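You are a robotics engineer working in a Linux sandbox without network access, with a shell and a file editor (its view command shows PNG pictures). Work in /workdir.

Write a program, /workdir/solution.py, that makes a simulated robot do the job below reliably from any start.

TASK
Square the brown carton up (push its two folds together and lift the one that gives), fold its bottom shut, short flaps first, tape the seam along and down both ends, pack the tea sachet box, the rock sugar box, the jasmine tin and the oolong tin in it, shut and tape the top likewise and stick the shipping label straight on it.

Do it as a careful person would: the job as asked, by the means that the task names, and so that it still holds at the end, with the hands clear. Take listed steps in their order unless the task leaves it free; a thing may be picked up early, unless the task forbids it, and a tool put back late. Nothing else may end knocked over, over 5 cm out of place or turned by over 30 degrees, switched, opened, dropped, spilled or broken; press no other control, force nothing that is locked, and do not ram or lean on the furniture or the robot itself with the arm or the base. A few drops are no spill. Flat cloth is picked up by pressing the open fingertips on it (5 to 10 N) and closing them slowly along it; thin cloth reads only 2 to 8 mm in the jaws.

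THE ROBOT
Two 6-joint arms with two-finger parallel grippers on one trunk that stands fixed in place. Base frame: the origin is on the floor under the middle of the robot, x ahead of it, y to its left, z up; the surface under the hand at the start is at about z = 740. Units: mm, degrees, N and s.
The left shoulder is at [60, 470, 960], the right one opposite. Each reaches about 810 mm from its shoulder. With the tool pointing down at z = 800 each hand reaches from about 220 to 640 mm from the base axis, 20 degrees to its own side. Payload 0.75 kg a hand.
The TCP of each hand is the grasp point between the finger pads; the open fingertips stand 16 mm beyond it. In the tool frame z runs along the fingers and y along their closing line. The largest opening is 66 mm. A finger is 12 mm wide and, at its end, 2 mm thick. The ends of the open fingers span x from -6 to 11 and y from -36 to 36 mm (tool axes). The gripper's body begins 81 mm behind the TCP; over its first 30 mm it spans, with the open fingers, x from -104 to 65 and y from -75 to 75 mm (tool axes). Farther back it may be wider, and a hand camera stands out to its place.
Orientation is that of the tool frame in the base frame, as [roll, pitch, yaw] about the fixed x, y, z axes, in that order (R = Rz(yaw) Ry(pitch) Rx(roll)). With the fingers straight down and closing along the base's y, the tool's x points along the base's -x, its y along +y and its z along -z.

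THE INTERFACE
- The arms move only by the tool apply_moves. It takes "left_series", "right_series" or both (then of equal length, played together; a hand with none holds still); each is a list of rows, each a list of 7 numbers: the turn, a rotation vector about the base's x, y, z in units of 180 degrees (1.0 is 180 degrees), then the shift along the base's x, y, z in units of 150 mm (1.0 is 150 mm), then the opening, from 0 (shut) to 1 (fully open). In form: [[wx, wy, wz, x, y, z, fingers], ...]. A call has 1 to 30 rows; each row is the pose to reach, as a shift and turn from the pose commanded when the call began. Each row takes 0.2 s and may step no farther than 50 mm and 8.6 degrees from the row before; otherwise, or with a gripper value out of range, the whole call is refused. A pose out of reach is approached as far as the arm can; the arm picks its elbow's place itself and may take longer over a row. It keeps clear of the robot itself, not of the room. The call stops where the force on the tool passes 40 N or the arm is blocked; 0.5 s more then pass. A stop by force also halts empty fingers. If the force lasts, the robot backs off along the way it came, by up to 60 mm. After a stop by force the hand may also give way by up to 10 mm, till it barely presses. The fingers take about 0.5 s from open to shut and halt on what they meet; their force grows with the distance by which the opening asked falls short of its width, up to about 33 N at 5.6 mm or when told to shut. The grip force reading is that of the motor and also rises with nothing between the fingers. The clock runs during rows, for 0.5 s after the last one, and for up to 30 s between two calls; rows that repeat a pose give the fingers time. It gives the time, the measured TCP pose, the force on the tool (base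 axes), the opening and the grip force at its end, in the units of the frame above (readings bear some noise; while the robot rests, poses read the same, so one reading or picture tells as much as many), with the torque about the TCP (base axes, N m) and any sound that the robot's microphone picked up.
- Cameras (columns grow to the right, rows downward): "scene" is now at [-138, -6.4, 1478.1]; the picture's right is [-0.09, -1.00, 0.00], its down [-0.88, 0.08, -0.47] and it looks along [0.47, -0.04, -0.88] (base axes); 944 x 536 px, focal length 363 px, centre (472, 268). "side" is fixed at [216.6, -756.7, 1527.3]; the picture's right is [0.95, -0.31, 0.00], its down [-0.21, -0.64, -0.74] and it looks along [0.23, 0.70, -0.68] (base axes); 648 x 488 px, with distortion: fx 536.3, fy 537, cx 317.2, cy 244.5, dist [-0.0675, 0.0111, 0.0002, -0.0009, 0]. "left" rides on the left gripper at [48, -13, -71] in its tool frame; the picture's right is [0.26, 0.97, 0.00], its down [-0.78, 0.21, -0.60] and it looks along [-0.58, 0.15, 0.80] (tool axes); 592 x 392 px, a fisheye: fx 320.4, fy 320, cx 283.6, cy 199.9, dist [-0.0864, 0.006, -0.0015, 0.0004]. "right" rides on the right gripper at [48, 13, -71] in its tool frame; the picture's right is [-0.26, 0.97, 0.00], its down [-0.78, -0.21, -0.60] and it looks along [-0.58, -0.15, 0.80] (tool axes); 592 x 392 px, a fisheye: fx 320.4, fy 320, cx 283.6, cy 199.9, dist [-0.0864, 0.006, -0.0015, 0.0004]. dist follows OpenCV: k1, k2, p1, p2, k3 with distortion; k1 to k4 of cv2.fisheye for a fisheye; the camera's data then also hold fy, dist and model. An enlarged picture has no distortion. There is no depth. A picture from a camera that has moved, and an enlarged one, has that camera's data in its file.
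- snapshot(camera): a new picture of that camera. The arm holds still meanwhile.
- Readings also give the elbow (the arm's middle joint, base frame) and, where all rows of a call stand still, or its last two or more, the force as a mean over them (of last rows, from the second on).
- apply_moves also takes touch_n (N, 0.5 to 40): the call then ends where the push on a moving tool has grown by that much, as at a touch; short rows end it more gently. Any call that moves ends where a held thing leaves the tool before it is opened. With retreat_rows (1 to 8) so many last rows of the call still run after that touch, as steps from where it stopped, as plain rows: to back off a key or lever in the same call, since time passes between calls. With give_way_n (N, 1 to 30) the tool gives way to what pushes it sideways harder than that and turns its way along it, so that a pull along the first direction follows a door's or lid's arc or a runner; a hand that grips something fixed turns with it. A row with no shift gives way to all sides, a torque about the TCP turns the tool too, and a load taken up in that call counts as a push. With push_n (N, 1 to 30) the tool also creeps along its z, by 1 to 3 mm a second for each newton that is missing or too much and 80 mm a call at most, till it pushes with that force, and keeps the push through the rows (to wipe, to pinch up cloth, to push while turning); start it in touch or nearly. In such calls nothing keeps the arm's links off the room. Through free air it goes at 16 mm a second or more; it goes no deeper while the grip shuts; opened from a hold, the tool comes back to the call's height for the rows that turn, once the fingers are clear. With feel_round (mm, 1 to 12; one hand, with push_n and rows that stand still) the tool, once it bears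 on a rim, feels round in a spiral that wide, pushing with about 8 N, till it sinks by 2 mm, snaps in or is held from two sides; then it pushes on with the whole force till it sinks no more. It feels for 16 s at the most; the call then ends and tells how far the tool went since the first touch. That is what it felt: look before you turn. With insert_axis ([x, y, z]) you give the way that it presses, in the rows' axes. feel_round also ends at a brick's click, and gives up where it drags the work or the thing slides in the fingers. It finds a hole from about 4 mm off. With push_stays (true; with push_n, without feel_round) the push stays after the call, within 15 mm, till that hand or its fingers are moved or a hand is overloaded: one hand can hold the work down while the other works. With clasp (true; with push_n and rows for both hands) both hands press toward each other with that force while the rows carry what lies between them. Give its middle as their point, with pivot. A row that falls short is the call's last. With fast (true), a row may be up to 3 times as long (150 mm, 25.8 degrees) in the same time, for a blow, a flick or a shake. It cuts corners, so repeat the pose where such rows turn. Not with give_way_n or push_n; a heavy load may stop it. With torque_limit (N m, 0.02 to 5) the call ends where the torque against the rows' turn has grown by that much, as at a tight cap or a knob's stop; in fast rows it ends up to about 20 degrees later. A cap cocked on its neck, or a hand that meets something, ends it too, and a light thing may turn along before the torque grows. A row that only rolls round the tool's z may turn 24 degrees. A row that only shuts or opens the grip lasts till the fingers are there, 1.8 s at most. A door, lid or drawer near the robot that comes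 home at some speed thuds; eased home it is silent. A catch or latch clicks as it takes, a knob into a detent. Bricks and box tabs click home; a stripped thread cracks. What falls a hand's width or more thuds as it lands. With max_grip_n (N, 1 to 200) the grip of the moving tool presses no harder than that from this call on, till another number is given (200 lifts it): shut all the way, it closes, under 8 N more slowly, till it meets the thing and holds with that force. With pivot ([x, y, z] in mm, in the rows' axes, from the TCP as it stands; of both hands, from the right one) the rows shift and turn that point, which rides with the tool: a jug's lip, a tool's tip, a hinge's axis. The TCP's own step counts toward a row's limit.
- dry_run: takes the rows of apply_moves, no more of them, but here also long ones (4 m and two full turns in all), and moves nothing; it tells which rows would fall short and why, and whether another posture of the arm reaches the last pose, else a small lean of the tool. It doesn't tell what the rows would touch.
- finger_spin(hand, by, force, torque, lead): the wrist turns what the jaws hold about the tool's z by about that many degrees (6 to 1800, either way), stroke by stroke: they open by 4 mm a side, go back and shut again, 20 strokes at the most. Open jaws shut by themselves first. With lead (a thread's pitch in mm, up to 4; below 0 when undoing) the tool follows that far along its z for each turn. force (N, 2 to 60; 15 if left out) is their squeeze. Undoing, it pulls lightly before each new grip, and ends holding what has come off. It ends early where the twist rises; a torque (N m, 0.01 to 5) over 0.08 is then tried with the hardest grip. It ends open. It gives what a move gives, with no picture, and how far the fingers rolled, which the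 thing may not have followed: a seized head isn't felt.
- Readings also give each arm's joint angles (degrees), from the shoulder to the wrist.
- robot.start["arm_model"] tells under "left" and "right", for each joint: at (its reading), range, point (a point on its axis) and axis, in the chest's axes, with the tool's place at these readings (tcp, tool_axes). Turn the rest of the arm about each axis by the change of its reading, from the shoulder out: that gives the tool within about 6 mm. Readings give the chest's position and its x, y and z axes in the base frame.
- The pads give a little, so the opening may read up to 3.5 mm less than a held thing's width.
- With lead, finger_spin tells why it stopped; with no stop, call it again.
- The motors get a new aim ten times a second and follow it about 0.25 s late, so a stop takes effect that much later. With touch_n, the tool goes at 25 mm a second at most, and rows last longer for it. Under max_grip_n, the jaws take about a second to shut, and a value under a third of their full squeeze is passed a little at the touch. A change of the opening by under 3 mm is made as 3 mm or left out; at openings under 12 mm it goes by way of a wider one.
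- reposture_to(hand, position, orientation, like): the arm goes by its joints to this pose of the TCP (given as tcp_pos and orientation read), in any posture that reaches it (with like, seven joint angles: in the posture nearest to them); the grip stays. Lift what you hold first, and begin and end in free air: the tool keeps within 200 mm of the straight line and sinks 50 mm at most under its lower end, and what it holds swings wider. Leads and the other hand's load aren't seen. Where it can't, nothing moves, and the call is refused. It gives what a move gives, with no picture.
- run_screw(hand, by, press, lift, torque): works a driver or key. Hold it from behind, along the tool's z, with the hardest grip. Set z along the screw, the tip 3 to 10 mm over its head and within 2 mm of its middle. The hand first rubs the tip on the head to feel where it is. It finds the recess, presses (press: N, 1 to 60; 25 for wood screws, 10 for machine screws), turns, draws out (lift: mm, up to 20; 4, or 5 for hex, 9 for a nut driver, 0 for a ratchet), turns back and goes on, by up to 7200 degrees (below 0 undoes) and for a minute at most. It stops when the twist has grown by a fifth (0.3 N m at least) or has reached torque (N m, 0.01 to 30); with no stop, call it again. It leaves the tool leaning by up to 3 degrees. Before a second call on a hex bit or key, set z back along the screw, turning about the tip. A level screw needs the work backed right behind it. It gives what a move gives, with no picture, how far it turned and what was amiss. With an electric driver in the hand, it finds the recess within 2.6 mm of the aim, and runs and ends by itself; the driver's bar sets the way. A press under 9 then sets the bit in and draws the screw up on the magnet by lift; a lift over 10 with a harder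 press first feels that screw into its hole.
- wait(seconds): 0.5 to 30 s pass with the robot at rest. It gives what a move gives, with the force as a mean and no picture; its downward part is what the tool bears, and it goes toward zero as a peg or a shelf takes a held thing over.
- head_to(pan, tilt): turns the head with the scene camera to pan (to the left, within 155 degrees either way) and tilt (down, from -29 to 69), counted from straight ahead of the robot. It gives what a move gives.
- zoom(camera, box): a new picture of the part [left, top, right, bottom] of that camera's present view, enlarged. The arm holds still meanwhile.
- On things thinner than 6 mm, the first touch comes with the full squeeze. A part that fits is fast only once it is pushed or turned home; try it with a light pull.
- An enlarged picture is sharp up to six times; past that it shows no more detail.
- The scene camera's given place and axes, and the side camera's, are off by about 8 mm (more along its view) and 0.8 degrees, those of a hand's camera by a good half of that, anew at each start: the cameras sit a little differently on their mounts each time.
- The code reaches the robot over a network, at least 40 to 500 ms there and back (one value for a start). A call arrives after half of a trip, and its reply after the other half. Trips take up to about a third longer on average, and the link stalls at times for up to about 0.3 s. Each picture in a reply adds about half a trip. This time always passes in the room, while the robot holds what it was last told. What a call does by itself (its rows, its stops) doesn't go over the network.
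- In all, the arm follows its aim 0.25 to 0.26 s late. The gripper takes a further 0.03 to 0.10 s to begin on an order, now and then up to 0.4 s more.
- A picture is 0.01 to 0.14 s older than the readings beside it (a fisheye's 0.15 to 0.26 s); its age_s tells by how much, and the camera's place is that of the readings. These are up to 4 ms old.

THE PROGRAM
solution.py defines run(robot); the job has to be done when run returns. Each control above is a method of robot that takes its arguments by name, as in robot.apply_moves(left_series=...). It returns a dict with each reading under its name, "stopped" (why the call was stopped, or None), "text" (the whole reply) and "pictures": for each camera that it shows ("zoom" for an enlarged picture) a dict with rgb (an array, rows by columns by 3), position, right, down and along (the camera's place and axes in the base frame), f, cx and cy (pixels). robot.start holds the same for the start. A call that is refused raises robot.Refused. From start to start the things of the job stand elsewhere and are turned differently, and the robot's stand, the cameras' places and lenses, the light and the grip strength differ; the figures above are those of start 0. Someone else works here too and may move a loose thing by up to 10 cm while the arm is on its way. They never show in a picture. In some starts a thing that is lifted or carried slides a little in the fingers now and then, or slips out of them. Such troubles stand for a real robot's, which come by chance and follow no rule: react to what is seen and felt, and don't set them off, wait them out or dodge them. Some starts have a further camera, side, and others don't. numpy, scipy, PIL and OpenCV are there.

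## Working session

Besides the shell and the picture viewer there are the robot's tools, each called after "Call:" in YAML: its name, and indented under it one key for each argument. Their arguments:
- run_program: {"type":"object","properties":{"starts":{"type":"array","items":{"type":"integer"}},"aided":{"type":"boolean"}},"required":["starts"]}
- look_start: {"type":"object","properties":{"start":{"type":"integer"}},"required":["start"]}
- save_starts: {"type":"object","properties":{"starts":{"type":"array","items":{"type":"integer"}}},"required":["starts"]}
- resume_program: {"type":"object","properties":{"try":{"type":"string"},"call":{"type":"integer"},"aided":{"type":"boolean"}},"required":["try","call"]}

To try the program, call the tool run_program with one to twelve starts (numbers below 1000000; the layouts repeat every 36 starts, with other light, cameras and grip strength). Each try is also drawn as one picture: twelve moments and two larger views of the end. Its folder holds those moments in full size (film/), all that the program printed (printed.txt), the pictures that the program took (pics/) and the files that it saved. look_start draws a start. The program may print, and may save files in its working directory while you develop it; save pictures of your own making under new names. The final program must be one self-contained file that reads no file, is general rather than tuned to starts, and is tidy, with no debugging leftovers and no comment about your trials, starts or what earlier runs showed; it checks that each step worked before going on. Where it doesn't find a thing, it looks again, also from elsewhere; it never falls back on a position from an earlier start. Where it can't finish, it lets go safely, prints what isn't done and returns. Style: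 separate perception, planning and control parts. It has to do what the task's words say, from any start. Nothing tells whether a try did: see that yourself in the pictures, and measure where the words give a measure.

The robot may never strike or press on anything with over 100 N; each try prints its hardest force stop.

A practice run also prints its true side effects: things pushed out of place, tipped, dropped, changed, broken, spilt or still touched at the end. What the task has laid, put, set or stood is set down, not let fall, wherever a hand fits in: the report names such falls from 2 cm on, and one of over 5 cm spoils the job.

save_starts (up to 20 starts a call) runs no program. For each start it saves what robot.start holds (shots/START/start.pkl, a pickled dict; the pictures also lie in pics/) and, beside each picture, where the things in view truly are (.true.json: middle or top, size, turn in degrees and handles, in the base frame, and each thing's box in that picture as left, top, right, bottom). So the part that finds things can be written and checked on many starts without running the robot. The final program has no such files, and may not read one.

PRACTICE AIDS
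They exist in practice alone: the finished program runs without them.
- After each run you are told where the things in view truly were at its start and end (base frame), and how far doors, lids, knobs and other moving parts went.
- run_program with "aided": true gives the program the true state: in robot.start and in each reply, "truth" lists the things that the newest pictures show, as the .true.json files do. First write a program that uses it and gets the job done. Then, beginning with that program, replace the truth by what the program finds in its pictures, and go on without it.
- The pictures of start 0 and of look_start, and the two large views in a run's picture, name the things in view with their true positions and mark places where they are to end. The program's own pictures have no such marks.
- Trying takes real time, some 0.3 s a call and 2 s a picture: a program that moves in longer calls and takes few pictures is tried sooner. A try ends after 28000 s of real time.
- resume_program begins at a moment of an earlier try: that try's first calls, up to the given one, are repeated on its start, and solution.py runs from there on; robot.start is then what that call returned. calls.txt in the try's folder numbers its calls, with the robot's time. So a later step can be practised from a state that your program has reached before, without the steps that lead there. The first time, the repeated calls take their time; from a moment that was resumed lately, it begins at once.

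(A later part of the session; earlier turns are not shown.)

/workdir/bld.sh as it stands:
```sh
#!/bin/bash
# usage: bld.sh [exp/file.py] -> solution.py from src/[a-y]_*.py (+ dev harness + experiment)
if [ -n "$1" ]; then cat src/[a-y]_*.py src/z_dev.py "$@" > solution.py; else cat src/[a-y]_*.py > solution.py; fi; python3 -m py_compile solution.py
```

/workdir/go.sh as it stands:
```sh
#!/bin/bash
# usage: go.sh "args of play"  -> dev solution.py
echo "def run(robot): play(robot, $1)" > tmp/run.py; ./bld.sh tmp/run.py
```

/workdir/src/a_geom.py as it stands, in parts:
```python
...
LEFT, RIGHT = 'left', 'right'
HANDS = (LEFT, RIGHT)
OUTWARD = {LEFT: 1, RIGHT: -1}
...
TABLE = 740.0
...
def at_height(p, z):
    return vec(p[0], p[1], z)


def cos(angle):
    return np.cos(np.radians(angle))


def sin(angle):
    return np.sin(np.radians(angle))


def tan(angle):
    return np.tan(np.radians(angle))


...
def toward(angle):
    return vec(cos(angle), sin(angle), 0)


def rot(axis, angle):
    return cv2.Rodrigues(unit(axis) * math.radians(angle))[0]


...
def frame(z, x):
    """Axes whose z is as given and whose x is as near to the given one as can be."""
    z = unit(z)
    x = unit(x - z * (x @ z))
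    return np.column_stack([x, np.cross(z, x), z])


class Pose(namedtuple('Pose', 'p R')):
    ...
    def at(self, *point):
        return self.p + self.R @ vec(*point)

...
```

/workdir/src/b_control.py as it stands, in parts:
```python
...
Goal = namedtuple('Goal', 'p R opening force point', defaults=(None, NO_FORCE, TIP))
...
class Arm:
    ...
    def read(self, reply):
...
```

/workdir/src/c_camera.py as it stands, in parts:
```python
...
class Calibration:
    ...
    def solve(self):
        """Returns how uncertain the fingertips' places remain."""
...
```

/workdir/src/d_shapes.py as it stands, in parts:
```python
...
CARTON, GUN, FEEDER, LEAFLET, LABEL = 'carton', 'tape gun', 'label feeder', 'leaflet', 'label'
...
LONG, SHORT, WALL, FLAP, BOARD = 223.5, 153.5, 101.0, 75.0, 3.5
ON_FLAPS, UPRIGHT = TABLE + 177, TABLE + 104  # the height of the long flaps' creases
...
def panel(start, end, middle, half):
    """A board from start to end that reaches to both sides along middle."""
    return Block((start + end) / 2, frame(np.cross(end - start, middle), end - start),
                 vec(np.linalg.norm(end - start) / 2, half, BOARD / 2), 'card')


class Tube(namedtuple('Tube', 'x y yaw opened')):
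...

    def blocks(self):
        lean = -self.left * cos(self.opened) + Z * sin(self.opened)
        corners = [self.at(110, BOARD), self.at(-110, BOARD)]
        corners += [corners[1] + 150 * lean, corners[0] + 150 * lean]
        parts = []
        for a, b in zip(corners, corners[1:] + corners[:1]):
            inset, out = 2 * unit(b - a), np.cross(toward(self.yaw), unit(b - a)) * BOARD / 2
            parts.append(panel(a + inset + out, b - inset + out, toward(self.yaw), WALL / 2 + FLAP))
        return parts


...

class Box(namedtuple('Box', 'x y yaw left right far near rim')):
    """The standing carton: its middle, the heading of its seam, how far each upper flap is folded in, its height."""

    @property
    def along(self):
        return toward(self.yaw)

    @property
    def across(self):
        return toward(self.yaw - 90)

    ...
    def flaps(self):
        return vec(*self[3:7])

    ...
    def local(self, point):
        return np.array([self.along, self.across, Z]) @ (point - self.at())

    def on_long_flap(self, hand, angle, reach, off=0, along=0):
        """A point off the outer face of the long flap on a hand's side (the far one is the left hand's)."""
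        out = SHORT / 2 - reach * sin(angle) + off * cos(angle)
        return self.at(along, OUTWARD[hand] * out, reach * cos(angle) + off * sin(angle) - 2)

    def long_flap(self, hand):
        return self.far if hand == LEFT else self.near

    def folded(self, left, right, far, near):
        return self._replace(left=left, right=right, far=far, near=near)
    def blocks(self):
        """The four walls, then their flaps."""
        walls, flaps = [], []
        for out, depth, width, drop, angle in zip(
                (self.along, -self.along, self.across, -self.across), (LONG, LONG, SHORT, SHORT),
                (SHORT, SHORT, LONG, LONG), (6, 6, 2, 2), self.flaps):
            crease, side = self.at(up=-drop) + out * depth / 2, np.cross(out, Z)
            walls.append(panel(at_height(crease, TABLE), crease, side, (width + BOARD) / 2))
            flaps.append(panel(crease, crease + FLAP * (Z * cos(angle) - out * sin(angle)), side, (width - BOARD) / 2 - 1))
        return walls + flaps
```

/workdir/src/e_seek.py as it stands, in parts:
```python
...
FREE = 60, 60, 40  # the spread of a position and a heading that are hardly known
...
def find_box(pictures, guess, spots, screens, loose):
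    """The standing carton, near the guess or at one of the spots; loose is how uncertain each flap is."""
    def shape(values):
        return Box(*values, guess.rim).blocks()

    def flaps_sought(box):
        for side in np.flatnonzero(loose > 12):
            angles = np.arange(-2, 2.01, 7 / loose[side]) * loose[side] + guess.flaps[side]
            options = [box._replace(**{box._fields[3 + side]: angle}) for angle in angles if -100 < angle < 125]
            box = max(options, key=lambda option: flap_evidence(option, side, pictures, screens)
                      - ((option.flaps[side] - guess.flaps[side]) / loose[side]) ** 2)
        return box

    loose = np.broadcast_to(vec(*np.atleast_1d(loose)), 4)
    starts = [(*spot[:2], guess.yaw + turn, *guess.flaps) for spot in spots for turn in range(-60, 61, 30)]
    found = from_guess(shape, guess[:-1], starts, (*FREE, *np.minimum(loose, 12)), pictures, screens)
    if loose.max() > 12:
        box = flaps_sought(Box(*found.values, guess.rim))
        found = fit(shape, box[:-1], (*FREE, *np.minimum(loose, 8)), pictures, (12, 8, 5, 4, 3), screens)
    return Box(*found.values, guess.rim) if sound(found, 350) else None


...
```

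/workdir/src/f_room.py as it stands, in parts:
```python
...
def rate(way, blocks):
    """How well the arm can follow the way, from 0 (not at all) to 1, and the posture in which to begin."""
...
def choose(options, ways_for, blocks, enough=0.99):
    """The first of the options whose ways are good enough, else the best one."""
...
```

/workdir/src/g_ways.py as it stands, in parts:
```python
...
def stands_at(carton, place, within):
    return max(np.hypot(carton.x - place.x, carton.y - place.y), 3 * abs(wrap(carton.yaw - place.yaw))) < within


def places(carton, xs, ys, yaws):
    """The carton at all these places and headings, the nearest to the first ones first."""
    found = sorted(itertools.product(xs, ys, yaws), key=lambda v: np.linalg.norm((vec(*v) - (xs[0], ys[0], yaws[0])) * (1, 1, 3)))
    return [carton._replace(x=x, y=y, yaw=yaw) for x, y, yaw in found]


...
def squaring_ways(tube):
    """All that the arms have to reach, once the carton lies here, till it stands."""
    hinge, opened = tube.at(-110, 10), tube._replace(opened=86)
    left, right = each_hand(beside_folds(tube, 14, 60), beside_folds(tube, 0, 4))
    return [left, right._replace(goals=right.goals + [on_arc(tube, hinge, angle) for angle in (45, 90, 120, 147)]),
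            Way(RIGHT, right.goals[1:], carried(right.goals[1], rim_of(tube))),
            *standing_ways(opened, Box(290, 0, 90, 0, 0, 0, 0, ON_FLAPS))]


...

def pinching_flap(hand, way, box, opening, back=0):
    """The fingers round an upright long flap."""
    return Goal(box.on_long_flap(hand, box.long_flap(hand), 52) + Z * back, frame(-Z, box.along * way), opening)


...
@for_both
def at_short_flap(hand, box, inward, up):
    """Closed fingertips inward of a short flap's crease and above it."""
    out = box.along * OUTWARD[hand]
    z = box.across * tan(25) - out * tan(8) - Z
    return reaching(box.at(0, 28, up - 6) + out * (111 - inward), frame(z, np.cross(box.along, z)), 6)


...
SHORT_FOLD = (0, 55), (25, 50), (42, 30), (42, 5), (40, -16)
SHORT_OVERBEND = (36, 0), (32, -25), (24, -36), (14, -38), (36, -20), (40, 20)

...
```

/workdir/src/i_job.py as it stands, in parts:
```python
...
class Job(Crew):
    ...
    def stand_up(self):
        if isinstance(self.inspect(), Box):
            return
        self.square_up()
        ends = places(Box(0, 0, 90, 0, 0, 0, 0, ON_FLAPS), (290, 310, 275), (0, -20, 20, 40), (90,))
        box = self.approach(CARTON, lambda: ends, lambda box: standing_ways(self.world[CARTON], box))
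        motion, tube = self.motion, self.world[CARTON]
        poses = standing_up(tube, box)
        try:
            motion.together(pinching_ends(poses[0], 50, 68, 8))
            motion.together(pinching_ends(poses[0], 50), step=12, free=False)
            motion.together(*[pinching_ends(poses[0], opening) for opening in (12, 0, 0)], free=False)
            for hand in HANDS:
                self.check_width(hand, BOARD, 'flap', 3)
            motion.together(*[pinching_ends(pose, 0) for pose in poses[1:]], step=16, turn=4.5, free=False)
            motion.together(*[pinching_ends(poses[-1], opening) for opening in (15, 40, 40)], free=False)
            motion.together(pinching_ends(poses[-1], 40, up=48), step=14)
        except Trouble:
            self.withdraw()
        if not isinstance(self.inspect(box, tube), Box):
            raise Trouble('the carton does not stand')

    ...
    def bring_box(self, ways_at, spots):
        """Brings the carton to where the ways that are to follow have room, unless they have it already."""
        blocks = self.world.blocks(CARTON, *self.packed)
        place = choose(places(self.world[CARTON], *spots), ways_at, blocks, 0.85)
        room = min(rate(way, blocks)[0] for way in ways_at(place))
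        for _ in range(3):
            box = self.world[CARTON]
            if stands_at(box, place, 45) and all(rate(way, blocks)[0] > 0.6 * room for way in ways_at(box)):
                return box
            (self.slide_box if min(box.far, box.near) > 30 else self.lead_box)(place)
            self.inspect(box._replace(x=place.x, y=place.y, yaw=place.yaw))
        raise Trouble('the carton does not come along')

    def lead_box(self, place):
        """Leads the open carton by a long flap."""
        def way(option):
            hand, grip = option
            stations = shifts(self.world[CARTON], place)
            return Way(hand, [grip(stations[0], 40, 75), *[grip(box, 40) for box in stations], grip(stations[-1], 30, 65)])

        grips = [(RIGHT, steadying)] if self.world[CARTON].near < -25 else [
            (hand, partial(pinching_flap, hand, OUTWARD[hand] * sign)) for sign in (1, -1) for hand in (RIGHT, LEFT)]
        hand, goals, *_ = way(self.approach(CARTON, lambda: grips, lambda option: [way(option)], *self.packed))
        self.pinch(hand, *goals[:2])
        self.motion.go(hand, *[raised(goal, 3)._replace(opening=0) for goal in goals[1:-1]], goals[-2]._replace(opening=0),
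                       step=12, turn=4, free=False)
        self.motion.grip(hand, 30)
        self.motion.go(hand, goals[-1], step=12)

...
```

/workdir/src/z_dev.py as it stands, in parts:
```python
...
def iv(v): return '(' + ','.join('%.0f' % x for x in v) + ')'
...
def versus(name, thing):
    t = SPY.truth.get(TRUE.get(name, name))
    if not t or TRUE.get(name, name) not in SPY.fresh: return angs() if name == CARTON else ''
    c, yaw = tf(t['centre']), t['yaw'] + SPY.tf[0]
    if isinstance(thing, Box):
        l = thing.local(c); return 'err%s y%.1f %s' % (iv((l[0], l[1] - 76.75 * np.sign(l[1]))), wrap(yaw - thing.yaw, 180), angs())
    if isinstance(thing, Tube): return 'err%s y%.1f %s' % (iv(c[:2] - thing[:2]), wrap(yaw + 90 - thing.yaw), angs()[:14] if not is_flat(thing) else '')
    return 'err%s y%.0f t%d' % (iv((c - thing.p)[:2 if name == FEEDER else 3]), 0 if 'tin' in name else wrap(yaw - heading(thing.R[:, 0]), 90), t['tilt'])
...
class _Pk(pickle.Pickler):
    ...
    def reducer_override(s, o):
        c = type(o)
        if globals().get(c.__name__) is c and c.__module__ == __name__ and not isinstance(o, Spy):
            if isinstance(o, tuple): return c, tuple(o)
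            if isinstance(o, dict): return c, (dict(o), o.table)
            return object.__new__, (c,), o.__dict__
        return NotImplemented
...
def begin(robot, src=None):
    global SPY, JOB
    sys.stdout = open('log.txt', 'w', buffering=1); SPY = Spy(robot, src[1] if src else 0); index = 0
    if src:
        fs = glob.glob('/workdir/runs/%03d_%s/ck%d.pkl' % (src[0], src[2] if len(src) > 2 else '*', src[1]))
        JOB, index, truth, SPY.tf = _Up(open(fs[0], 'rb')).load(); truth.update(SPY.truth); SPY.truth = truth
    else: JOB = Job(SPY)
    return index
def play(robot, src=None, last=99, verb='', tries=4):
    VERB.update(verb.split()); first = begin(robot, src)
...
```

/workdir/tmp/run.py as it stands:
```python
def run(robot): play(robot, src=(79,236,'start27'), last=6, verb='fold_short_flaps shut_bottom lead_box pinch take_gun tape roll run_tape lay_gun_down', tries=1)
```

```bash
cd /workdir && cat runs/080_start27/log.txt | cut -c1-200
```

```text
  [239] see carton (279,4,89,1,1,2,-2,917) 0.81/1900 n1 err(-0,-4) y2.1 LBF:-0 LW:87 RBF:1 RW:87
  [246] see carton (277,5,91,1,1,2,-2,917) 0.73/2705 n2 err(1,-2) y0.2 BBF:-1 BW:93 FBF:1 FTF:1 LBF:-0 LTF:0 LW:87 RBF:1 RW:87
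  [247] pinch | r p(201,5,1029) miss(-2,-1,-1) r0 F(2,8,3) w39.6
  [248] pinch | r p(199,3,954) miss(-0,1,-1) r0 F(1,1,2) w39.6
  [249] pinch | r p(199,3,951) miss(-0,1,2) r0 F(0,2,11) w2.6
  [250] lead_box | r p(296,-85,951) miss(1,3,2) r1 F(2,4,3) w2.6
  [251] lead_box | r p(296,-86,951) miss(0,4,2) r1 F(1,1,-0) w29.6
  [252] lead_box | r p(298,-86,1014) miss(-1,5,4) r1 F(0,-0,-2) w29.6
  [256] see carton (344,-21,143,2,-4,2,-1,917) 0.64/2125 n1 err(3,-4) y-0.8 FBF:-0 RBF:1 RW:83
  [268] see carton (354,-30,142,2,-4,2,-1,917) 0.57/2780 n3 err(14,-3) y0.4 BBF:-1 BW:97 FBF:-0 LBF:-0 LTF:0 LW:83 RBF:1 RTF:0 RW:83
  [269] fold_short_flaps | l p(256,85,968) miss(0,-2,-0) r0 F(0,-1,2) w5.1 | r p(487,-104,966) miss(-1,5,2) r0 F(2,1,2) w5.1
  [272] fold_short_flaps | l p(316,34,934) miss(-1,2,-1) r1 F(-0,0,-2) w5.1 | r p(425,-47,933) miss(2,-5,0) r0 F(0,-2,-4) w5.1
  [273] fold_short_flaps | l p(303,47,1033) miss(0,-2,-0) r0 F(0,1,-2) w5.1 | r p(437,-58,1034) miss(2,-3,-1) r0 F(-4,-4,-2) w5.1
  [280] see carton (350,-26,140,73,77,2,-4,917) 0.73/2225 n1 err(3,-4) y-0.5 FBF:-1 RBF:77 RW:87
  [293] see carton (350,-27,139,73,77,2,-4,917) 0.70/3875 n3 err(3,-4) y-0.2 BBF:-1 BTF:1 BW:93 FBF:-1 FTF:1 LBF:79 LW:87 RBF:77 RW:87
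  [294] shut_bottom | l p(421,53,979) miss(-4,-3,-4) r1 F(7,-5,1) w5.1 | r p(283,-104,976) miss(1,-1,-1) r0 F(0,-0,1) w5.1
  [295] shut_bottom | l p(399,28,975) miss(-6,-6,-1) r1 F(10,-0,2) w4.1 | r p(307,-80,971) miss(0,3,3) r1 F(-6,-8,0) w4.2
  [296] shut_bottom | l p(404,29,975) miss(-20,-17,-6) r3 F(14,11,4) w2.0 | r p(315,-71,971) miss(2,6,-2) r1 F(-14,-20,8) w2.4
  [296] TROUBLE a hand was held back @ persist:1942 shut_bottom:2216 check_arrival:1973
  [296]  | l p(404,29,975) miss(-20,-17,-6) r3 F(14,11,4) w2.0 | r p(315,-71,971) miss(2,6,-2) r1 F(-14,-20,8) w2.4
GAVE UP fold its bottom shut a hand was held back
```

```bash
cd /workdir && grep -n -A14 "def short_goals" exp/*.py | head -60; grep -l short_goals exp/*.py; grep -n "short_goals" exp/f*.py exp/g*.py 2>/dev/null | cut -c1-260 | head -20; cat runs/050_start31/log.txt | cut -c1-200 | head -40
```

```text
exp/lib1.py:78:def short_goals(c, t, n, H, i, z, F=NO_FORCE, lean=25, out=10, side=28):
exp/lib1.py-79-    gs = {}
exp/lib1.py-80-    for h in HANDS:
exp/lib1.py-81-        o = t * OUTWARD[h]; R = frame(-Z + n * np.tan(np.radians(lean)) - o * np.tan(np.radians(out)), -n)
exp/lib1.py-82-        R = frame(R[:, 2], np.cross(t, R[:, 2]))
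exp/lib1.py-83-        gs[h] = Goal(c + o * (111 - i) + n * side + Z * (H + z) - R @ TIP, R, 6, o * F[0] + Z * F[2], TIP)
exp/lib1.py-84-    return gs
exp/lib1.py-85-
exp/lib1.py-86-GUN = 'red tape gun'
exp/lib1.py-87-GRIP = vec(-46, -17.8, -2)
exp/lib1.py-88-def in_tool(p): return DOWN.T @ (vec(*p) - GRIP)
exp/lib1.py-89-ROLLER = in_tool((141.5, -50.5, 0)); NOSE = in_tool((141.5, -50.5, -29))
exp/lib1.py-90-def gun_axes(t, g):
exp/lib1.py-91-    x = -(t * cos(g) + Z * sin(g)); z = np.cross(Z, t)
exp/lib1.py-92-    return np.column_stack([x, np.cross(z, x), z]) @ DOWN
exp/f5.py
exp/f7.py
exp/i4.py
exp/lib1.py
exp/f5.py:4:    def G(i, z, F=NO_FORCE): return short_goals(c, t, n, H, i, z, F)
exp/f7.py:4:    def G(i, z, F=NO_FORCE): return short_goals(c, t, n, H, i, z, F, out=8)
[134] pre | l p(298,67,967) miss(2,-1,0) r0 F(1,-1,2) w6 | r p(431,-22,969) miss(-0,-1,-2) r0 F(1,0,1) w5
      BBF:-1 BW:93 FBF:-1 LBF:94 LTF:0 LW:87 RBF:81 RTF:0 RW:87 (308,-58,866) y-34 t90
[135] deep | l p(294,74,898) miss(-11,4,-9) r3 F(11,-10,2) w4 | r p(438,-23,896) miss(10,-11,-6) r1 F(-10,1,5) w4
      BBF:-1 BW:92 FBF:-1 LBF:144 LTF:0 LW:88 RBF:144 RTF:0 RW:88 (307,-54,866) y-35 t90
[136] up
      BBF:-1 BW:92 FBF:-1 LBF:94 LTF:0 LW:88 RBF:84 RTF:0 RW:88 (308,-59,866) y-35 t90
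[137] deep | l p(292,74,900) miss(-9,4,-10) r2 F(9,-12,4) w4 | r p(437,-23,895) miss(10,-12,-6) r2 F(-10,2,4) w4
      BBF:-1 BW:93 FBF:-1 LBF:145 LTF:0 LW:87 RBF:143 RTF:0 RW:87 (306,-54,866) y-35 t90
[138] up
      BBF:-1 BW:93 FBF:-1 LBF:94 LTF:0 LW:87 RBF:85 RTF:0 RW:87 (306,-58,866) y-35 t90
[142] pre | l p(416,94,989) miss(2,0,-1) r0 F(0,-1,2) w6 | r p(287,-90,988) miss(1,1,-0) r0 F(1,-0,2) w5
      BBF:-1 BTF:0 BW:93 FBF:-1 FTF:3 LBF:94 LW:87 RBF:85 RW:87 (306,-58,866) y-35 t90
[143] 15 | l p(403,69,984) miss(-7,-5,3) r1 F(0,5,2) w6 | r p(309,-61,986) miss(0,2,1) r1 F(-4,-7,0) w5
      BBF:8 BTF:1 BW:92 FBF:11 FTF:3 LBF:94 LW:88 RBF:85 RW:88 (308,-55,866) y-36 t90
[144] 30 | l p(398,61,982) miss(-9,-8,-0) r1 F(3,8,4) w5 | r p(317,-50,981) miss(1,2,1) r1 F(-4,-8,2) w5
      BBF:16 BTF:-0 BW:92 FBF:25 FTF:4 LBF:94 LW:88 RBF:85 RW:88 (308,-56,866) y-36 t90
[145] 45 | l p(391,50,977) miss(-10,-7,-3) r1 F(4,5,6) w6 | r p(326,-39,972) miss(-1,2,1) r1 F(-5,-9,2) w5
      BBF:31 BTF:-0 BW:91 FBF:40 FTF:4 LBF:94 LW:89 RBF:86 RW:89 (307,-57,866) y-37 t90
[146] 60 | l p(383,40,965) miss(-8,-5,-3) r1 F(3,3,6) w6 | r p(332,-31,964) miss(-2,2,-1) r0 F(-5,-8,2) w6
      BBF:51 BTF:0 BW:91 FBF:52 FTF:3 LBF:94 LW:89 RBF:88 RW:89 (308,-56,866) y-37 t90
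[147] 75 | l p(379,34,953) miss(-7,-5,-5) r1 F(2,5,7) w6 | r p(338,-25,951) miss(-3,2,-3) r0 F(-4,-8,3) w6
      BBF:70 BTF:1 BW:91 FBF:66 FTF:3 LBF:94 LW:89 RBF:89 RW:89 (308,-56,866) y-37 t90
[148] 90 | l p(376,29,940) miss(-6,-3,-6) r1 F(3,4,8) w6 | r p(340,-22,938) miss(-4,1,-5) r1 F(-0,-4,7) w5
      BBF:88 BTF:-1 BW:91 FBF:81 FTF:5 LBF:94 LW:89 RBF:90 RW:89 (307,-58,866) y-37 t90
[149] 100 | l p(375,28,938) miss(-6,-1,-14) r2 F(1,6,13) w5 | r p(340,-22,929) miss(-4,1,-5) r1 F(-2,-5,8) w5
      BBF:90 BTF:-2 BW:91 FBF:90 FTF:6 LBF:94 LW:89 RBF:90 RW:89 (305,-59,866) y-37 t90
== checkpoint 150 
```

```bash
cd /workdir && cat exp/f7.py | cut -c1-240; cat runs/048_start31/log.txt | cut -c1-160 | head -30; cat exp/f5.py | cut -c1-240
```

```text
def run(robot):
    m = begin(robot, (49, 132)); snap('scene')
    c, t, n = standing(); H = 913
    def G(i, z, F=NO_FORCE): return short_goals(c, t, n, H, i, z, F, out=8)
    m.move(ways([G(10, 150), G(34, 40)])); rep(m, 'pre')
    for k in range(2):
        m.move(ways([G(36, 0), G(32, -25), G(24, -36), G(14, -38)]), step=8, free=False); rep(m, 'deep')
        m.move(ways([G(36, -20), G(40, 20)]), step=12); rep(m, 'up', ())
    m.move(ways([G(30, 130)])); snap('scene')
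    c, t, n = standing(); H = 917
    def G(th, r=58, tilt=38, off=0): return {h: side_goal(c + n * OUTWARD[h] * (77 - r * sin(th) + off * cos(th)) + Z * (H + r * cos(th) + off * sin(th)), -n * OUTWARD[h], t, tilt) for h in HANDS}
    m.move({h: [m.shifted(h, n * OUTWARD[h] * 90)] for h in HANDS})
    m.move(ways([raised(G(0, off=40), 50), G(0, off=25)])); rep(m, 'pre')
    for th in (15, 30, 45, 60, 75, 90, 100):
        m.move(ways([G(th, off=4)]), step=8, free=False); rep(m, '%d' % th)
        if np.linalg.norm(m[LEFT].miss() - m[RIGHT].miss()) > 40: return
    snap('side', 'a1'); keep(m)
[99] pre | l p(321,157,982) miss(-0,-0,-0) r1 F(2,-1,3) w6 | r p(317,-140,983) miss(1,-0,-0) r0 F(0,0,2) w5
      BBF:-0 BW:92 FBF:1 LBF:1 LTF:0 LW:88 RBF:-1 RTF:0 RW:88 (221,12,866) y-90 t90
[100] shut | l p(320,76,940) miss(-0,4,-7) r1 F(1,-2,8) w6 | r p(321,-61,938) miss(-2,-2,-6) r1 F(1,2,6) w5
      BBF:-1 BW:93 FBF:-2 LBF:86 LTF:0 LW:87 RBF:80 RTF:0 RW:87 (222,23,866) y-93 t90
[101] 40 -15 | l p(320,80,917) miss(-0,2,-5) r1 F(-2,0,7) w6 | r p(320,-63,918) miss(-2,-2,-5) r1 F(1,3,5) w5
      BBF:-1 BW:93 FBF:-2 LBF:122 LTF:0 LW:87 RBF:106 RTF:0 RW:87 (221,23,866) y-93 t90
[102] 36 -30 | l p(322,83,902) miss(-2,3,-5) r1 F(-0,-2,6) w6 | r p(320,-68,902) miss(-2,-2,-5) r1 F(1,1,6) w5
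      BBF:-1 BW:93 FBF:-2 LBF:142 LTF:0 LW:87 RBF:127 RTF:0 RW:87 (222,23,866) y-93 t90
[103] 34 -42 | l p(322,83,894) miss(-2,5,-9) r1 F(-0,-4,10) w5 | r p(321,-70,893) miss(-3,-2,-8) r1 F(1,2,8) w5
      BBF:-1 BW:92 FBF:-2 LBF:148 LTF:0 LW:88 RBF:137 RTF:0 RW:88 (222,23,866) y-93 t90
[104] 30 -52 | l p(322,82,891) miss(-2,11,-16) r3 F(0,-10,15) w5 | r p(322,-67,891) miss(-4,-8,-16) r2 F(2,6,20) w4
      BBF:-1 BW:92 FBF:-2 LBF:149 LTF:0 LW:88 RBF:136 RTF:0 RW:88 (222,23,866) y-93 t90
[106] up
      BBF:-1 BW:93 FBF:-1 LBF:83 LTF:0 LW:87 RBF:76 RTF:0 RW:87 (219,26,866) y-92 t90
[107] wait
[109] held 3 | l p(322,84,889) miss(-2,9,-14) r2 F(0,-7,13) w5 | r p(322,-65,894) miss(-4,-11,-19) r3 F(0,5,19) w4
      BBF:-1 BW:92 FBF:-1 LBF:151 LTF:0 LW:88 RBF:135 RTF:0 RW:88 (220,25,866) y-92 t90
[110] up
      BBF:-1 BW:93 FBF:-1 LBF:90 LTF:0 LW:87 RBF:80 RTF:0 RW:87 (218,26,866) y-92 t90
[111] wait
[113] held 10 | l p(321,84,887) miss(-1,9,-12) r2 F(-0,-7,12) w5 | r p(322,-66,895) miss(-4,-10,-20) r3 F(1,7,20) w4
      BBF:-1 BTF:-0 BW:93 LBF:156 LTF:0 LW:87 RBF:135 RTF:0 RW:87 (218,26,866) y-92 t90
[114] up
      BBF:-1 BW:93 FBF:-1 LBF:94 LTF:0 LW:87 RBF:81 RTF:0 RW:87 (216,24,866) y-91 t90
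[115] wait
[117] held 20 | l p(322,84,890) miss(-2,9,-15) r2 F(-0,-8,14) w5 | r p(323,-66,893) miss(-4,-10,-18) r3 F(1,8,20) w4
      BBF:-1 BTF:-1 BW:93 LBF:154 LTF:0 LW:87 RBF:135 RTF:0 RW:87 (216,24,866) y-92 t90
[118] up
      BBF:-1 BW:93 FBF:-1 LBF:94 LTF:0 LW:87 RBF:81 RTF:0 RW:87 (214,24,866) y-91 t90
[119] wait
def run(robot):
    m = begin(robot, (45, 97)); snap('scene')
    c, t, n = standing(); H = 913
    def G(i, z, F=NO_FORCE): return short_goals(c, t, n, H, i, z, F)
    m.move(ways([G(-45, 110), G(-35, 55)])); rep(m, 'pre')
    m.move(ways([G(0, 55), G(25, 50), G(42, 30), G(42, 5)]), step=8, free=False); rep(m, 'shut')
    for i, z in ((40, -15), (36, -30), (34, -42), (30, -52)):
        m.move(ways([G(i, z)]), step=8, free=False); rep(m, '%d %d' % (i, z))
    snap('side', 'a0')
    m.move(ways([G(38, -10), G(40, 40)]), step=12); rep(m, 'up', ())
    SPY.wait(seconds=5); rep(m, 'wait', ())
    for T in (3, 10, 20):
        m.move(ways([G(42, 5), G(36, -30), G(30, -52)]), step=8, free=False); SPY.wait(seconds=T); rep(m, 'held %d' % T)
        m.move(ways([G(38, -10), G(40, 40)]), step=12); rep(m, 'up', ())
        SPY.wait(seconds=10); rep(m, 'wait', ())
    keep(m)
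```

```bash
cd /workdir && python3 - <<'E'
import re
def sub(f, a, b, n=1):
    s = open('src/'+f).read(); assert s.count(a) >= 1, (f, a); assert n == 0 or s.count(a) == n, (f, a, s.count(a)); open('src/'+f, 'w').write(s.replace(a, b))
open('tmp/ed.py','w').write('''def sub(f, a, b, n=1):
    import glob
    f = glob.glob('/workdir/src/' + f + '*')[0]
    s = open(f).read(); assert s.count(a) >= 1, (f, a); assert n == 0 or s.count(a) == n, (f, a, s.count(a)); open(f, 'w').write(s.replace(a, b))
''')
sub('d_shapes.py', "'x y yaw left right far near rim')):\n    \"\"\"The standing carton: its middle, the heading of its seam, how far each upper flap is folded in, its height.\"\"\"",
 "'x y yaw left right far near skew rim', defaults=(0, 0, 0, 0, 0, ON_FLAPS))):\n    \"\"\"The standing carton: its middle, its seam's heading, how far each upper flap is folded in,\n    how far its corners are out of square, and its height.\"\"\"")
sub('d_shapes.py', "return toward(self.yaw - 90)", "return toward(self.yaw - 90 + self.skew)")
sub('d_shapes.py', """        for out, depth, width, drop, angle in zip(
                (self.along, -self.along, self.across, -self.across), (LONG, LONG, SHORT, SHORT),
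                (SHORT, SHORT, LONG, LONG), (6, 6, 2, 2), self.flaps):
            crease, side = self.at(up=-drop) + out * depth / 2, np.cross(out, Z)
            walls.append(panel(at_height(crease, TABLE), crease, side, (width + BOARD) / 2))
            flaps.append(panel(crease, crease + FLAP * (Z * cos(angle) - out * sin(angle)), side, (width - BOARD) / 2 - 1))
""", """        for crease, side, width, angle in zip(
                (self.at(LONG / 2, 0, -6), self.at(-LONG / 2, 0, -6), self.at(0, SHORT / 2, -2), self.at(0, -SHORT / 2, -2)),
                (self.across, -self.across, -self.along, self.along), (SHORT, SHORT, LONG, LONG), self.flaps):
            walls.append(panel(at_height(crease, TABLE), crease, side, (width + BOARD) / 2))
            flaps.append(panel(crease, crease + FLAP * rot(side, angle) @ Z, side, (width - BOARD) / 2 - 1))
""")
sub('e_seek.py', "starts = [(*spot[:2], guess.yaw + turn, *guess.flaps) for spot", "shear = 5 if guess.rim == ON_FLAPS and min(guess.left, guess.right) < 45 else 1.5\n    starts = [(*spot[:2], guess.yaw + turn, *guess[3:-1]) for spot")
sub('e_seek.py', "(*FREE, *np.minimum(loose, 12)), pictures", "(*FREE, *np.minimum(loose, 12), shear), pictures")
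sub('e_seek.py', "(*FREE, *np.minimum(loose, 8)), pictures", "(*FREE, *np.minimum(loose, 8), shear), pictures")
sub('g_ways.py', "Box(290, 0, 90, 0, 0, 0, 0, ON_FLAPS)", "Box(290, 0, 90)")
sub('i_job.py', "Box(0, 0, 90, 0, 0, 0, 0, ON_FLAPS)", "Box(0, 0, 90)")
sub('g_ways.py', '''def at_short_flap(hand, box, inward, up):
    """Closed fingertips inward of a short flap's crease and above it."""
    out = box.along * OUTWARD[hand]
    z = box.across * tan(25) - out * tan(8) - Z''', '''def at_short_flap(hand, box, inward, up, lean=8):
    """Closed fingertips inward of a short flap's crease and above it; the hands lean away from each other."""
    out = box.along * OUTWARD[hand]
    z = box.across * tan(25) - out * tan(lean) - Z''')
sub('g_ways.py', "(36, 0), (32, -25), (24, -36), (14, -38), (36, -20), (40, 20)", "(36, 0), (32, -25, 6), (22, -36, 1), (10, -39, -4), (30, -25, 5), (40, 10)")
sub('z_dev.py', "l = thing.local(c); return 'err%s y%.1f %s' % (iv((l[0], l[1] - 76.75 * np.sign(l[1])))", "l = np.linalg.solve(np.column_stack([thing.along, thing.across, Z]), c - thing.at()); return 'err%s y%.1f %s' % (iv((l[0], l[1] - 76.75 * np.sign(l[1])))")
sub('z_dev.py', "if isinstance(o, tuple): return c, tuple(o)", "if isinstance(o, tuple): return c, tuple(o)")
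E
grep -n "Box(" mock.py src/*.py | cut -c1-160; python3 - <<'E'
import numpy as np, cv2, math
exec(open('/workdir/src/a_geom.py').read()); exec(open('/workdir/src/d_shapes.py').read())
b=Box(0,0,90,30,30,30,30)
for p in b.blocks()[4:]: print(np.round(p.p), np.round(p.R[:,0],2))
E
```

```text
src/d_shapes.py:90:class Box(namedtuple('Box', 'x y yaw left right far near skew rim', defaults=(0, 0, 0, 0, 0, ON_FLAPS))):
src/e_seek.py:114:        return Box(*values, guess.rim).blocks()
src/e_seek.py:129:        box = flaps_sought(Box(*found.values, guess.rim))
src/e_seek.py:131:    return Box(*found.values, guess.rim) if sound(found, 350) else None
src/g_ways.py:218:            *standing_ways(opened, Box(290, 0, 90))]
src/i_job.py:192:        ends = places(Box(0, 0, 90), (290, 310, 275), (0, -20, 20, 40), (90,))
[  0.  93. 945.] [ 0.   -0.5   0.87]
[ -0. -93. 945.] [0.   0.5  0.87]
[ 58.   0. 949.] [-0.5   0.    0.87]
[-58.  -0. 949.] [ 0.5  -0.    0.87]
```

```bash
cd /workdir && python3 - <<'E'
exec(open('tmp/ed.py').read())
sub('z', "SPY.truth = truth\n", "SPY.truth = truth\n        c = JOB.world.get(CARTON)\n        if isinstance(c, Box) and c.skew > 100: JOB.world[CARTON] = c._replace(skew=0, rim=c.skew)\n")
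E
./go.sh "src=(79,236,'start27'), last=6, verb='fold_short_flaps shut_bottom take_gun tape roll run_tape lay_gun_down', tries=1"; cat > lg.sh <<'E'
#!/bin/bash
# usage: lg.sh [run-prefix] [grep -v pattern]
d=$(ls -d runs/${1:-$(ls runs | tail -1 | cut -c1-3)}*); for r in $d; do echo "#### $r"; cut -c1-${W:-190} $r/log.txt; done
E
chmod +x lg.sh
```

```text
(no output)
```

Call:
resume_program:
  try: "079_start27"
  call: 236
  aided: true

```text
start 27: the program ran to its end; ended at 669 s after 58 calls; force stops 0; side effects: none; picture: runs/081_start27/film.png
truly, at the start (base frame, mm): brown carton middle [375.0, 35.0, 742.0], turned -89.0 degrees; tea sachet box middle [420.0, 408.0, 761.0], turned 91.0 degrees; brown carton inside top [330.0, 34.0, 818.0], turned -89.0 degrees; rock sugar box middle [558.0, 378.0, 758.0], turned -176.0 degrees; jasmine tin middle [532.0, 218.0, 761.0], turned -118.0 degrees; oolong tin middle [421.0, 253.0, 761.0], turned -61.0 degrees; shipping label middle [642.0, -268.0, 815.0], turned -106.0 degrees; brown carton front bottom flap middle [286.0, 34.0, 742.0], turned to 0.0 degrees (shut 90.0, open 0.0); brown carton left bottom flap middle [289.0, 69.0, 748.0], turned to 0.0 degrees (shut 90.0, open 0.0); brown carton back bottom flap middle [288.0, -116.0, 751.0], turned to 0.0 degrees (shut 90.0, open 0.0); brown carton left wall middle [374.0, 70.0, 748.0], turned to 2.0 degrees (shut 90.0, open 0.0); brown carton back wall middle [377.0, -115.0, 751.0], turned to 178.0 degrees (shut 90.0, open 0.0); brown carton front top flap middle [464.0, 36.0, 742.0], turned to 0.0 degrees (shut 90.0, open 0.0); brown carton left top flap middle [459.0, 71.0, 748.0], turned to 0.0 degrees (shut 90.0,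 open 0.0); brown carton back top flap middle [466.0, -114.0, 751.0], turned to 0.0 degrees (shut 90.0, open 0.0)
truly, at the end (base frame, mm): brown carton middle [283.0, -55.0, 866.0], turned -38.0 degrees; tea sachet box middle [420.0, 408.0, 761.0], turned 91.0 degrees; brown carton inside top [331.0, 5.0, 911.0], turned -38.0 degrees; rock sugar box middle [558.0, 378.0, 758.0], turned -176.0 degrees; jasmine tin middle [532.0, 218.0, 761.0], turned -118.0 degrees; oolong tin middle [457.0, 279.0, 761.0], turned -56.0 degrees; shipping label middle [642.0, -268.0, 815.0], turned -106.0 degrees; red tape gun middle [401.0, -436.0, 769.0], turned 17.0 degrees
truly, parts that move: brown carton front bottom flap turns from 90 (shut) to 0 (open) degrees: 0 at the start, -1.2 to 0.8 on the way, -0.7 at the end; brown carton left bottom flap turns from 90 (shut) to 0 (open) degrees: 0 at the start, -0.4 to 0 on the way, -0.4 at the end; brown carton back bottom flap turns from 90 (shut) to 0 (open) degrees: 0 at the start, -0.8 to 0 on the way, -0.8 at the end; brown carton left wall turns from 90 (shut) to 0 (open) degrees: 2 at the start, 2 to 86.8 on the way, 80.5 at the end; brown carton back wall turns from 90 (shut) to 0 (open) degrees: 178 at the start, 93.2 to 178 on the way, 99.5 at the end; brown carton front top flap turns from 90 (shut) to 0 (open) degrees: 0 at the start, 0 to 1.2 on the way, 0.5 at the end; brown carton left top flap turns from 90 (shut) to 0 (open) degrees: 0 at the start, 0 to 0 on the way, 0 at the end; brown carton back top flap turns from 90 (shut) to 0 (open) degrees: 0 at the start, -0.5 to 0 on the way, -0.5 at the end
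```

```bash
cd /workdir && ./lg.sh
```

```text
#### runs/081_start27
  [239] see carton (277,2,91,0,2,1,-0,-3,917) 0.90/2170 n1 err(-0,-2) y0.2 LBF:-0 LW:87 RBF:1 RW:87
  [246] see carton (277,2,91,0,2,1,-0,-3,917) 0.88/3100 n2 err(-0,-2) y0.4 BBF:-1 BW:93 FBF:1 FTF:1 LBF:-0 LTF:0 LW:87 RBF:1 RW:87
  [256] see carton (349,-6,142,-2,3,1,-2,-9,917) 0.93/3015 n1 err(0,-3) y-1.0 FBF:-1 LBF:-0 RBF:1
  [263] see carton (348,-7,142,-2,3,1,-2,-9,917) 0.86/3615 n2 err(-0,-3) y-1.0 BBF:-1 BW:97 FBF:-1 FTF:1 LBF:-0 LTF:0 LW:83 RBF:1 RW:83
  [273] see carton (345,-2,142,-2,3,0,-1,-11,917) 0.94/2945 n1 err(-0,-3) y-0.3 FBF:-0 LBF:-0 RBF:1
  [280] see carton (344,-2,142,-2,3,0,-1,-12,917) 0.86/3330 n2 err(-1,-3) y-0.2 BBF:-1 BW:99 FBF:-0 FTF:0 LBF:-0 LTF:0 LW:81 RBF:1 RW:81
  [290] see carton (343,-3,142,-2,3,1,-2,-11,917) 0.94/2960 n1 err(0,-3) y-0.4 FBF:-1 LBF:-0 RBF:1
  [290] TROUBLE the carton does not come along @ persist:1943 shut_bottom:2210 bring_box:2135
  [290]  | l p(302,470,1058) miss(-3,0,-1) r0 F(-1,0,-0) w39.6 | r p(301,-472,1056) miss(-2,2,1) r0 F(4,-0,2) w29.6
GAVE UP fold its bottom shut the carton does not come along
```

```bash
cd /workdir && python3 - <<'E'
exec(open('tmp/ed.py').read())
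sub('d', '''    def blocks(self):
        """The four walls, then their flaps."""
        walls, flaps = [], []
        for crease, side, width, angle in zip(
                (self.at(LONG / 2, 0, -6), self.at(-LONG / 2, 0, -6), self.at(0, SHORT / 2, -2), self.at(0, -SHORT / 2, -2)),
                (self.across, -self.across, -self.along, self.along), (SHORT, SHORT, LONG, LONG), self.flaps):
''', '''    def creases(self):
        """For each flap, the middle of its crease and the axis that it folds in about."""
        return [(self.at(LONG / 2, 0, -6), self.across), (self.at(-LONG / 2, 0, -6), -self.across),
                (self.at(0, SHORT / 2, -2), -self.along), (self.at(0, -SHORT / 2, -2), self.along)]

    def blocks(self):
        """The four walls, then their flaps."""
        walls, flaps = [], []
        for (crease, side), width, angle in zip(self.creases(), (SHORT, SHORT, LONG, LONG), self.flaps):
''')
sub('d', '''    def long_flap(self, hand):
        return self.far if hand == LEFT else self.near

''', '')
sub('g', '''def pinching_flap(hand, way, box, opening, back=0):
    """The fingers round an upright long flap."""
    return Goal(box.on_long_flap(hand, box.long_flap(hand), 52) + Z * back, frame(-Z, box.along * way), opening)
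''', '''def pinching_flap(flap, way, box, opening, back=0):
    """The fingers round an upright flap."""
    crease, side = box.creases()[flap]
    return Goal(crease + 52 * rot(side, box.flaps[flap]) @ Z + Z * back, frame(-Z, side * way), opening)
''')
sub('i', '''        """Leads the open carton by a long flap."""''', '''        """Leads the open carton by a flap, best by a short one, as that squares it further."""''')
sub('i', '''            (hand, partial(pinching_flap, hand, OUTWARD[hand] * sign)) for sign in (1, -1) for hand in (RIGHT, LEFT)]''',
 '''            (HANDS[flap % 2], partial(pinching_flap, flap, sign))
            for flap in (1, 0, 3, 2) for sign in (1, -1) if abs(self.world[CARTON].flaps[flap]) < 25]''')
sub('i', '''        place = choose(places(self.world[CARTON], *spots), ways_at, blocks, 0.85)
        room = min(rate(way, blocks)[0] for way in ways_at(place))
        for _ in range(3):
            box = self.world[CARTON]
            if stands_at(box, place, 45) and all(rate(way, blocks)[0] > 0.6 * room for way in ways_at(box)):
                return box
''', '''        place = choose(places(self.world[CARTON]._replace(skew=0), *spots), ways_at, blocks, 0.85)
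        room = min(rate(way, blocks)[0] for way in ways_at(place))
        for share in (0.6, 0.4, 0.2, 0):
            box = self.world[CARTON]
            if stands_at(box, place, 45) and all(rate(way, blocks)[0] > share * room for way in ways_at(box._replace(skew=0))):
                return box
''')
E
./go.sh "src=(79,236,'start27'), last=6, verb='fold_short_flaps shut_bottom take_gun tape roll run_tape lay_gun_down', tries=1"
```

```text
(no output)
```

Call:
resume_program:
  try: "079_start27"
  call: 236
  aided: true

```text
start 27: the program ran to its end; ended at 979 s after 188 calls; force stops 0; side effects: none; picture: runs/082_start27/film.png
truly, at the start (base frame, mm): brown carton middle [375.0, 35.0, 742.0], turned -89.0 degrees; tea sachet box middle [420.0, 408.0, 761.0], turned 91.0 degrees; brown carton inside top [330.0, 34.0, 818.0], turned -89.0 degrees; rock sugar box middle [558.0, 378.0, 758.0], turned -176.0 degrees; jasmine tin middle [532.0, 218.0, 761.0], turned -118.0 degrees; oolong tin middle [421.0, 253.0, 761.0], turned -61.0 degrees; shipping label middle [642.0, -268.0, 815.0], turned -106.0 degrees; brown carton front bottom flap middle [286.0, 34.0, 742.0], turned to 0.0 degrees (shut 90.0, open 0.0); brown carton left bottom flap middle [289.0, 69.0, 748.0], turned to 0.0 degrees (shut 90.0, open 0.0); brown carton back bottom flap middle [288.0, -116.0, 751.0], turned to 0.0 degrees (shut 90.0, open 0.0); brown carton left wall middle [374.0, 70.0, 748.0], turned to 2.0 degrees (shut 90.0, open 0.0); brown carton back wall middle [377.0, -115.0, 751.0], turned to 178.0 degrees (shut 90.0, open 0.0); brown carton front top flap middle [464.0, 36.0, 742.0], turned to 0.0 degrees (shut 90.0, open 0.0); brown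 carton left top flap middle [459.0, 71.0, 748.0], turned to 0.0 degrees (shut 90.0, open 0.0); brown carton back top flap middle [466.0, -114.0, 751.0], turned to 0.0 degrees (shut 90.0, open 0.0)
truly, at the end (base frame, mm): brown carton middle [287.0, -66.0, 866.0], turned -43.0 degrees; tea sachet box middle [420.0, 408.0, 761.0], turned 91.0 degrees; brown carton inside top [340.0, -10.0, 911.0], turned -43.0 degrees; rock sugar box middle [558.0, 378.0, 758.0], turned -176.0 degrees; jasmine tin middle [532.0, 218.0, 761.0], turned -118.0 degrees; oolong tin middle [457.0, 279.0, 761.0], turned -56.0 degrees; shipping label middle [642.0, -268.0, 815.0], turned -106.0 degrees; red tape gun middle [394.0, -436.0, 769.0], turned 18.0 degrees; label feeder middle [667.0, -275.0, 777.0], turned -106.0 degrees; brown carton right wall middle [421.0, -85.0, 866.0], turned to 90.5 degrees (shut 90.0, open 0.0); brown carton right top flap middle [421.0, -85.0, 782.0], turned to 0.0 degrees (shut 90.0, open 0.0); brown carton right bottom flap middle [393.0, -60.0, 913.0], turned to 90.0 degrees (shut 90.0, open 0.0); brown carton front top flap middle [288.0, -65.0, 778.0], turned to 1.3 degrees (shut 90.0, open 0.0); brown carton front bottom flap middle [313.0, -38.0, 917.0], turned to 90.1 degrees (shut 90.0, open 0.0)
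truly, parts that move: brown carton front bottom flap turns from 90 (shut) to 0 (open) degrees: 0 at the start, -1.4 to 90.3 on the way, 90.1 at the end; brown carton left bottom flap turns from 90 (shut) to 0 (open) degrees: 0 at the start, -0.7 to 153.6 on the way, 90 at the end; brown carton back bottom flap turns from 90 (shut) to 0 (open) degrees: 0 at the start, -0.8 to 90.3 on the way, 90.3 at the end; brown carton left wall turns from 90 (shut) to 0 (open) degrees: 2 at the start, 2 to 91 on the way, 90.5 at the end; brown carton back wall turns from 90 (shut) to 0 (open) degrees: 178 at the start, 89 to 178 on the way, 89.5 at the end; brown carton front top flap turns from 90 (shut) to 0 (open) degrees: 0 at the start, -0.3 to 2.2 on the way, 1.3 at the end; brown carton left top flap turns from 90 (shut) to 0 (open) degrees: 0 at the start, 0 to 0 on the way, 0 at the end; brown carton back top flap turns from 90 (shut) to 0 (open) degrees: 0 at the start, -0.9 to 1.2 on the way, 0.1 at the end
```

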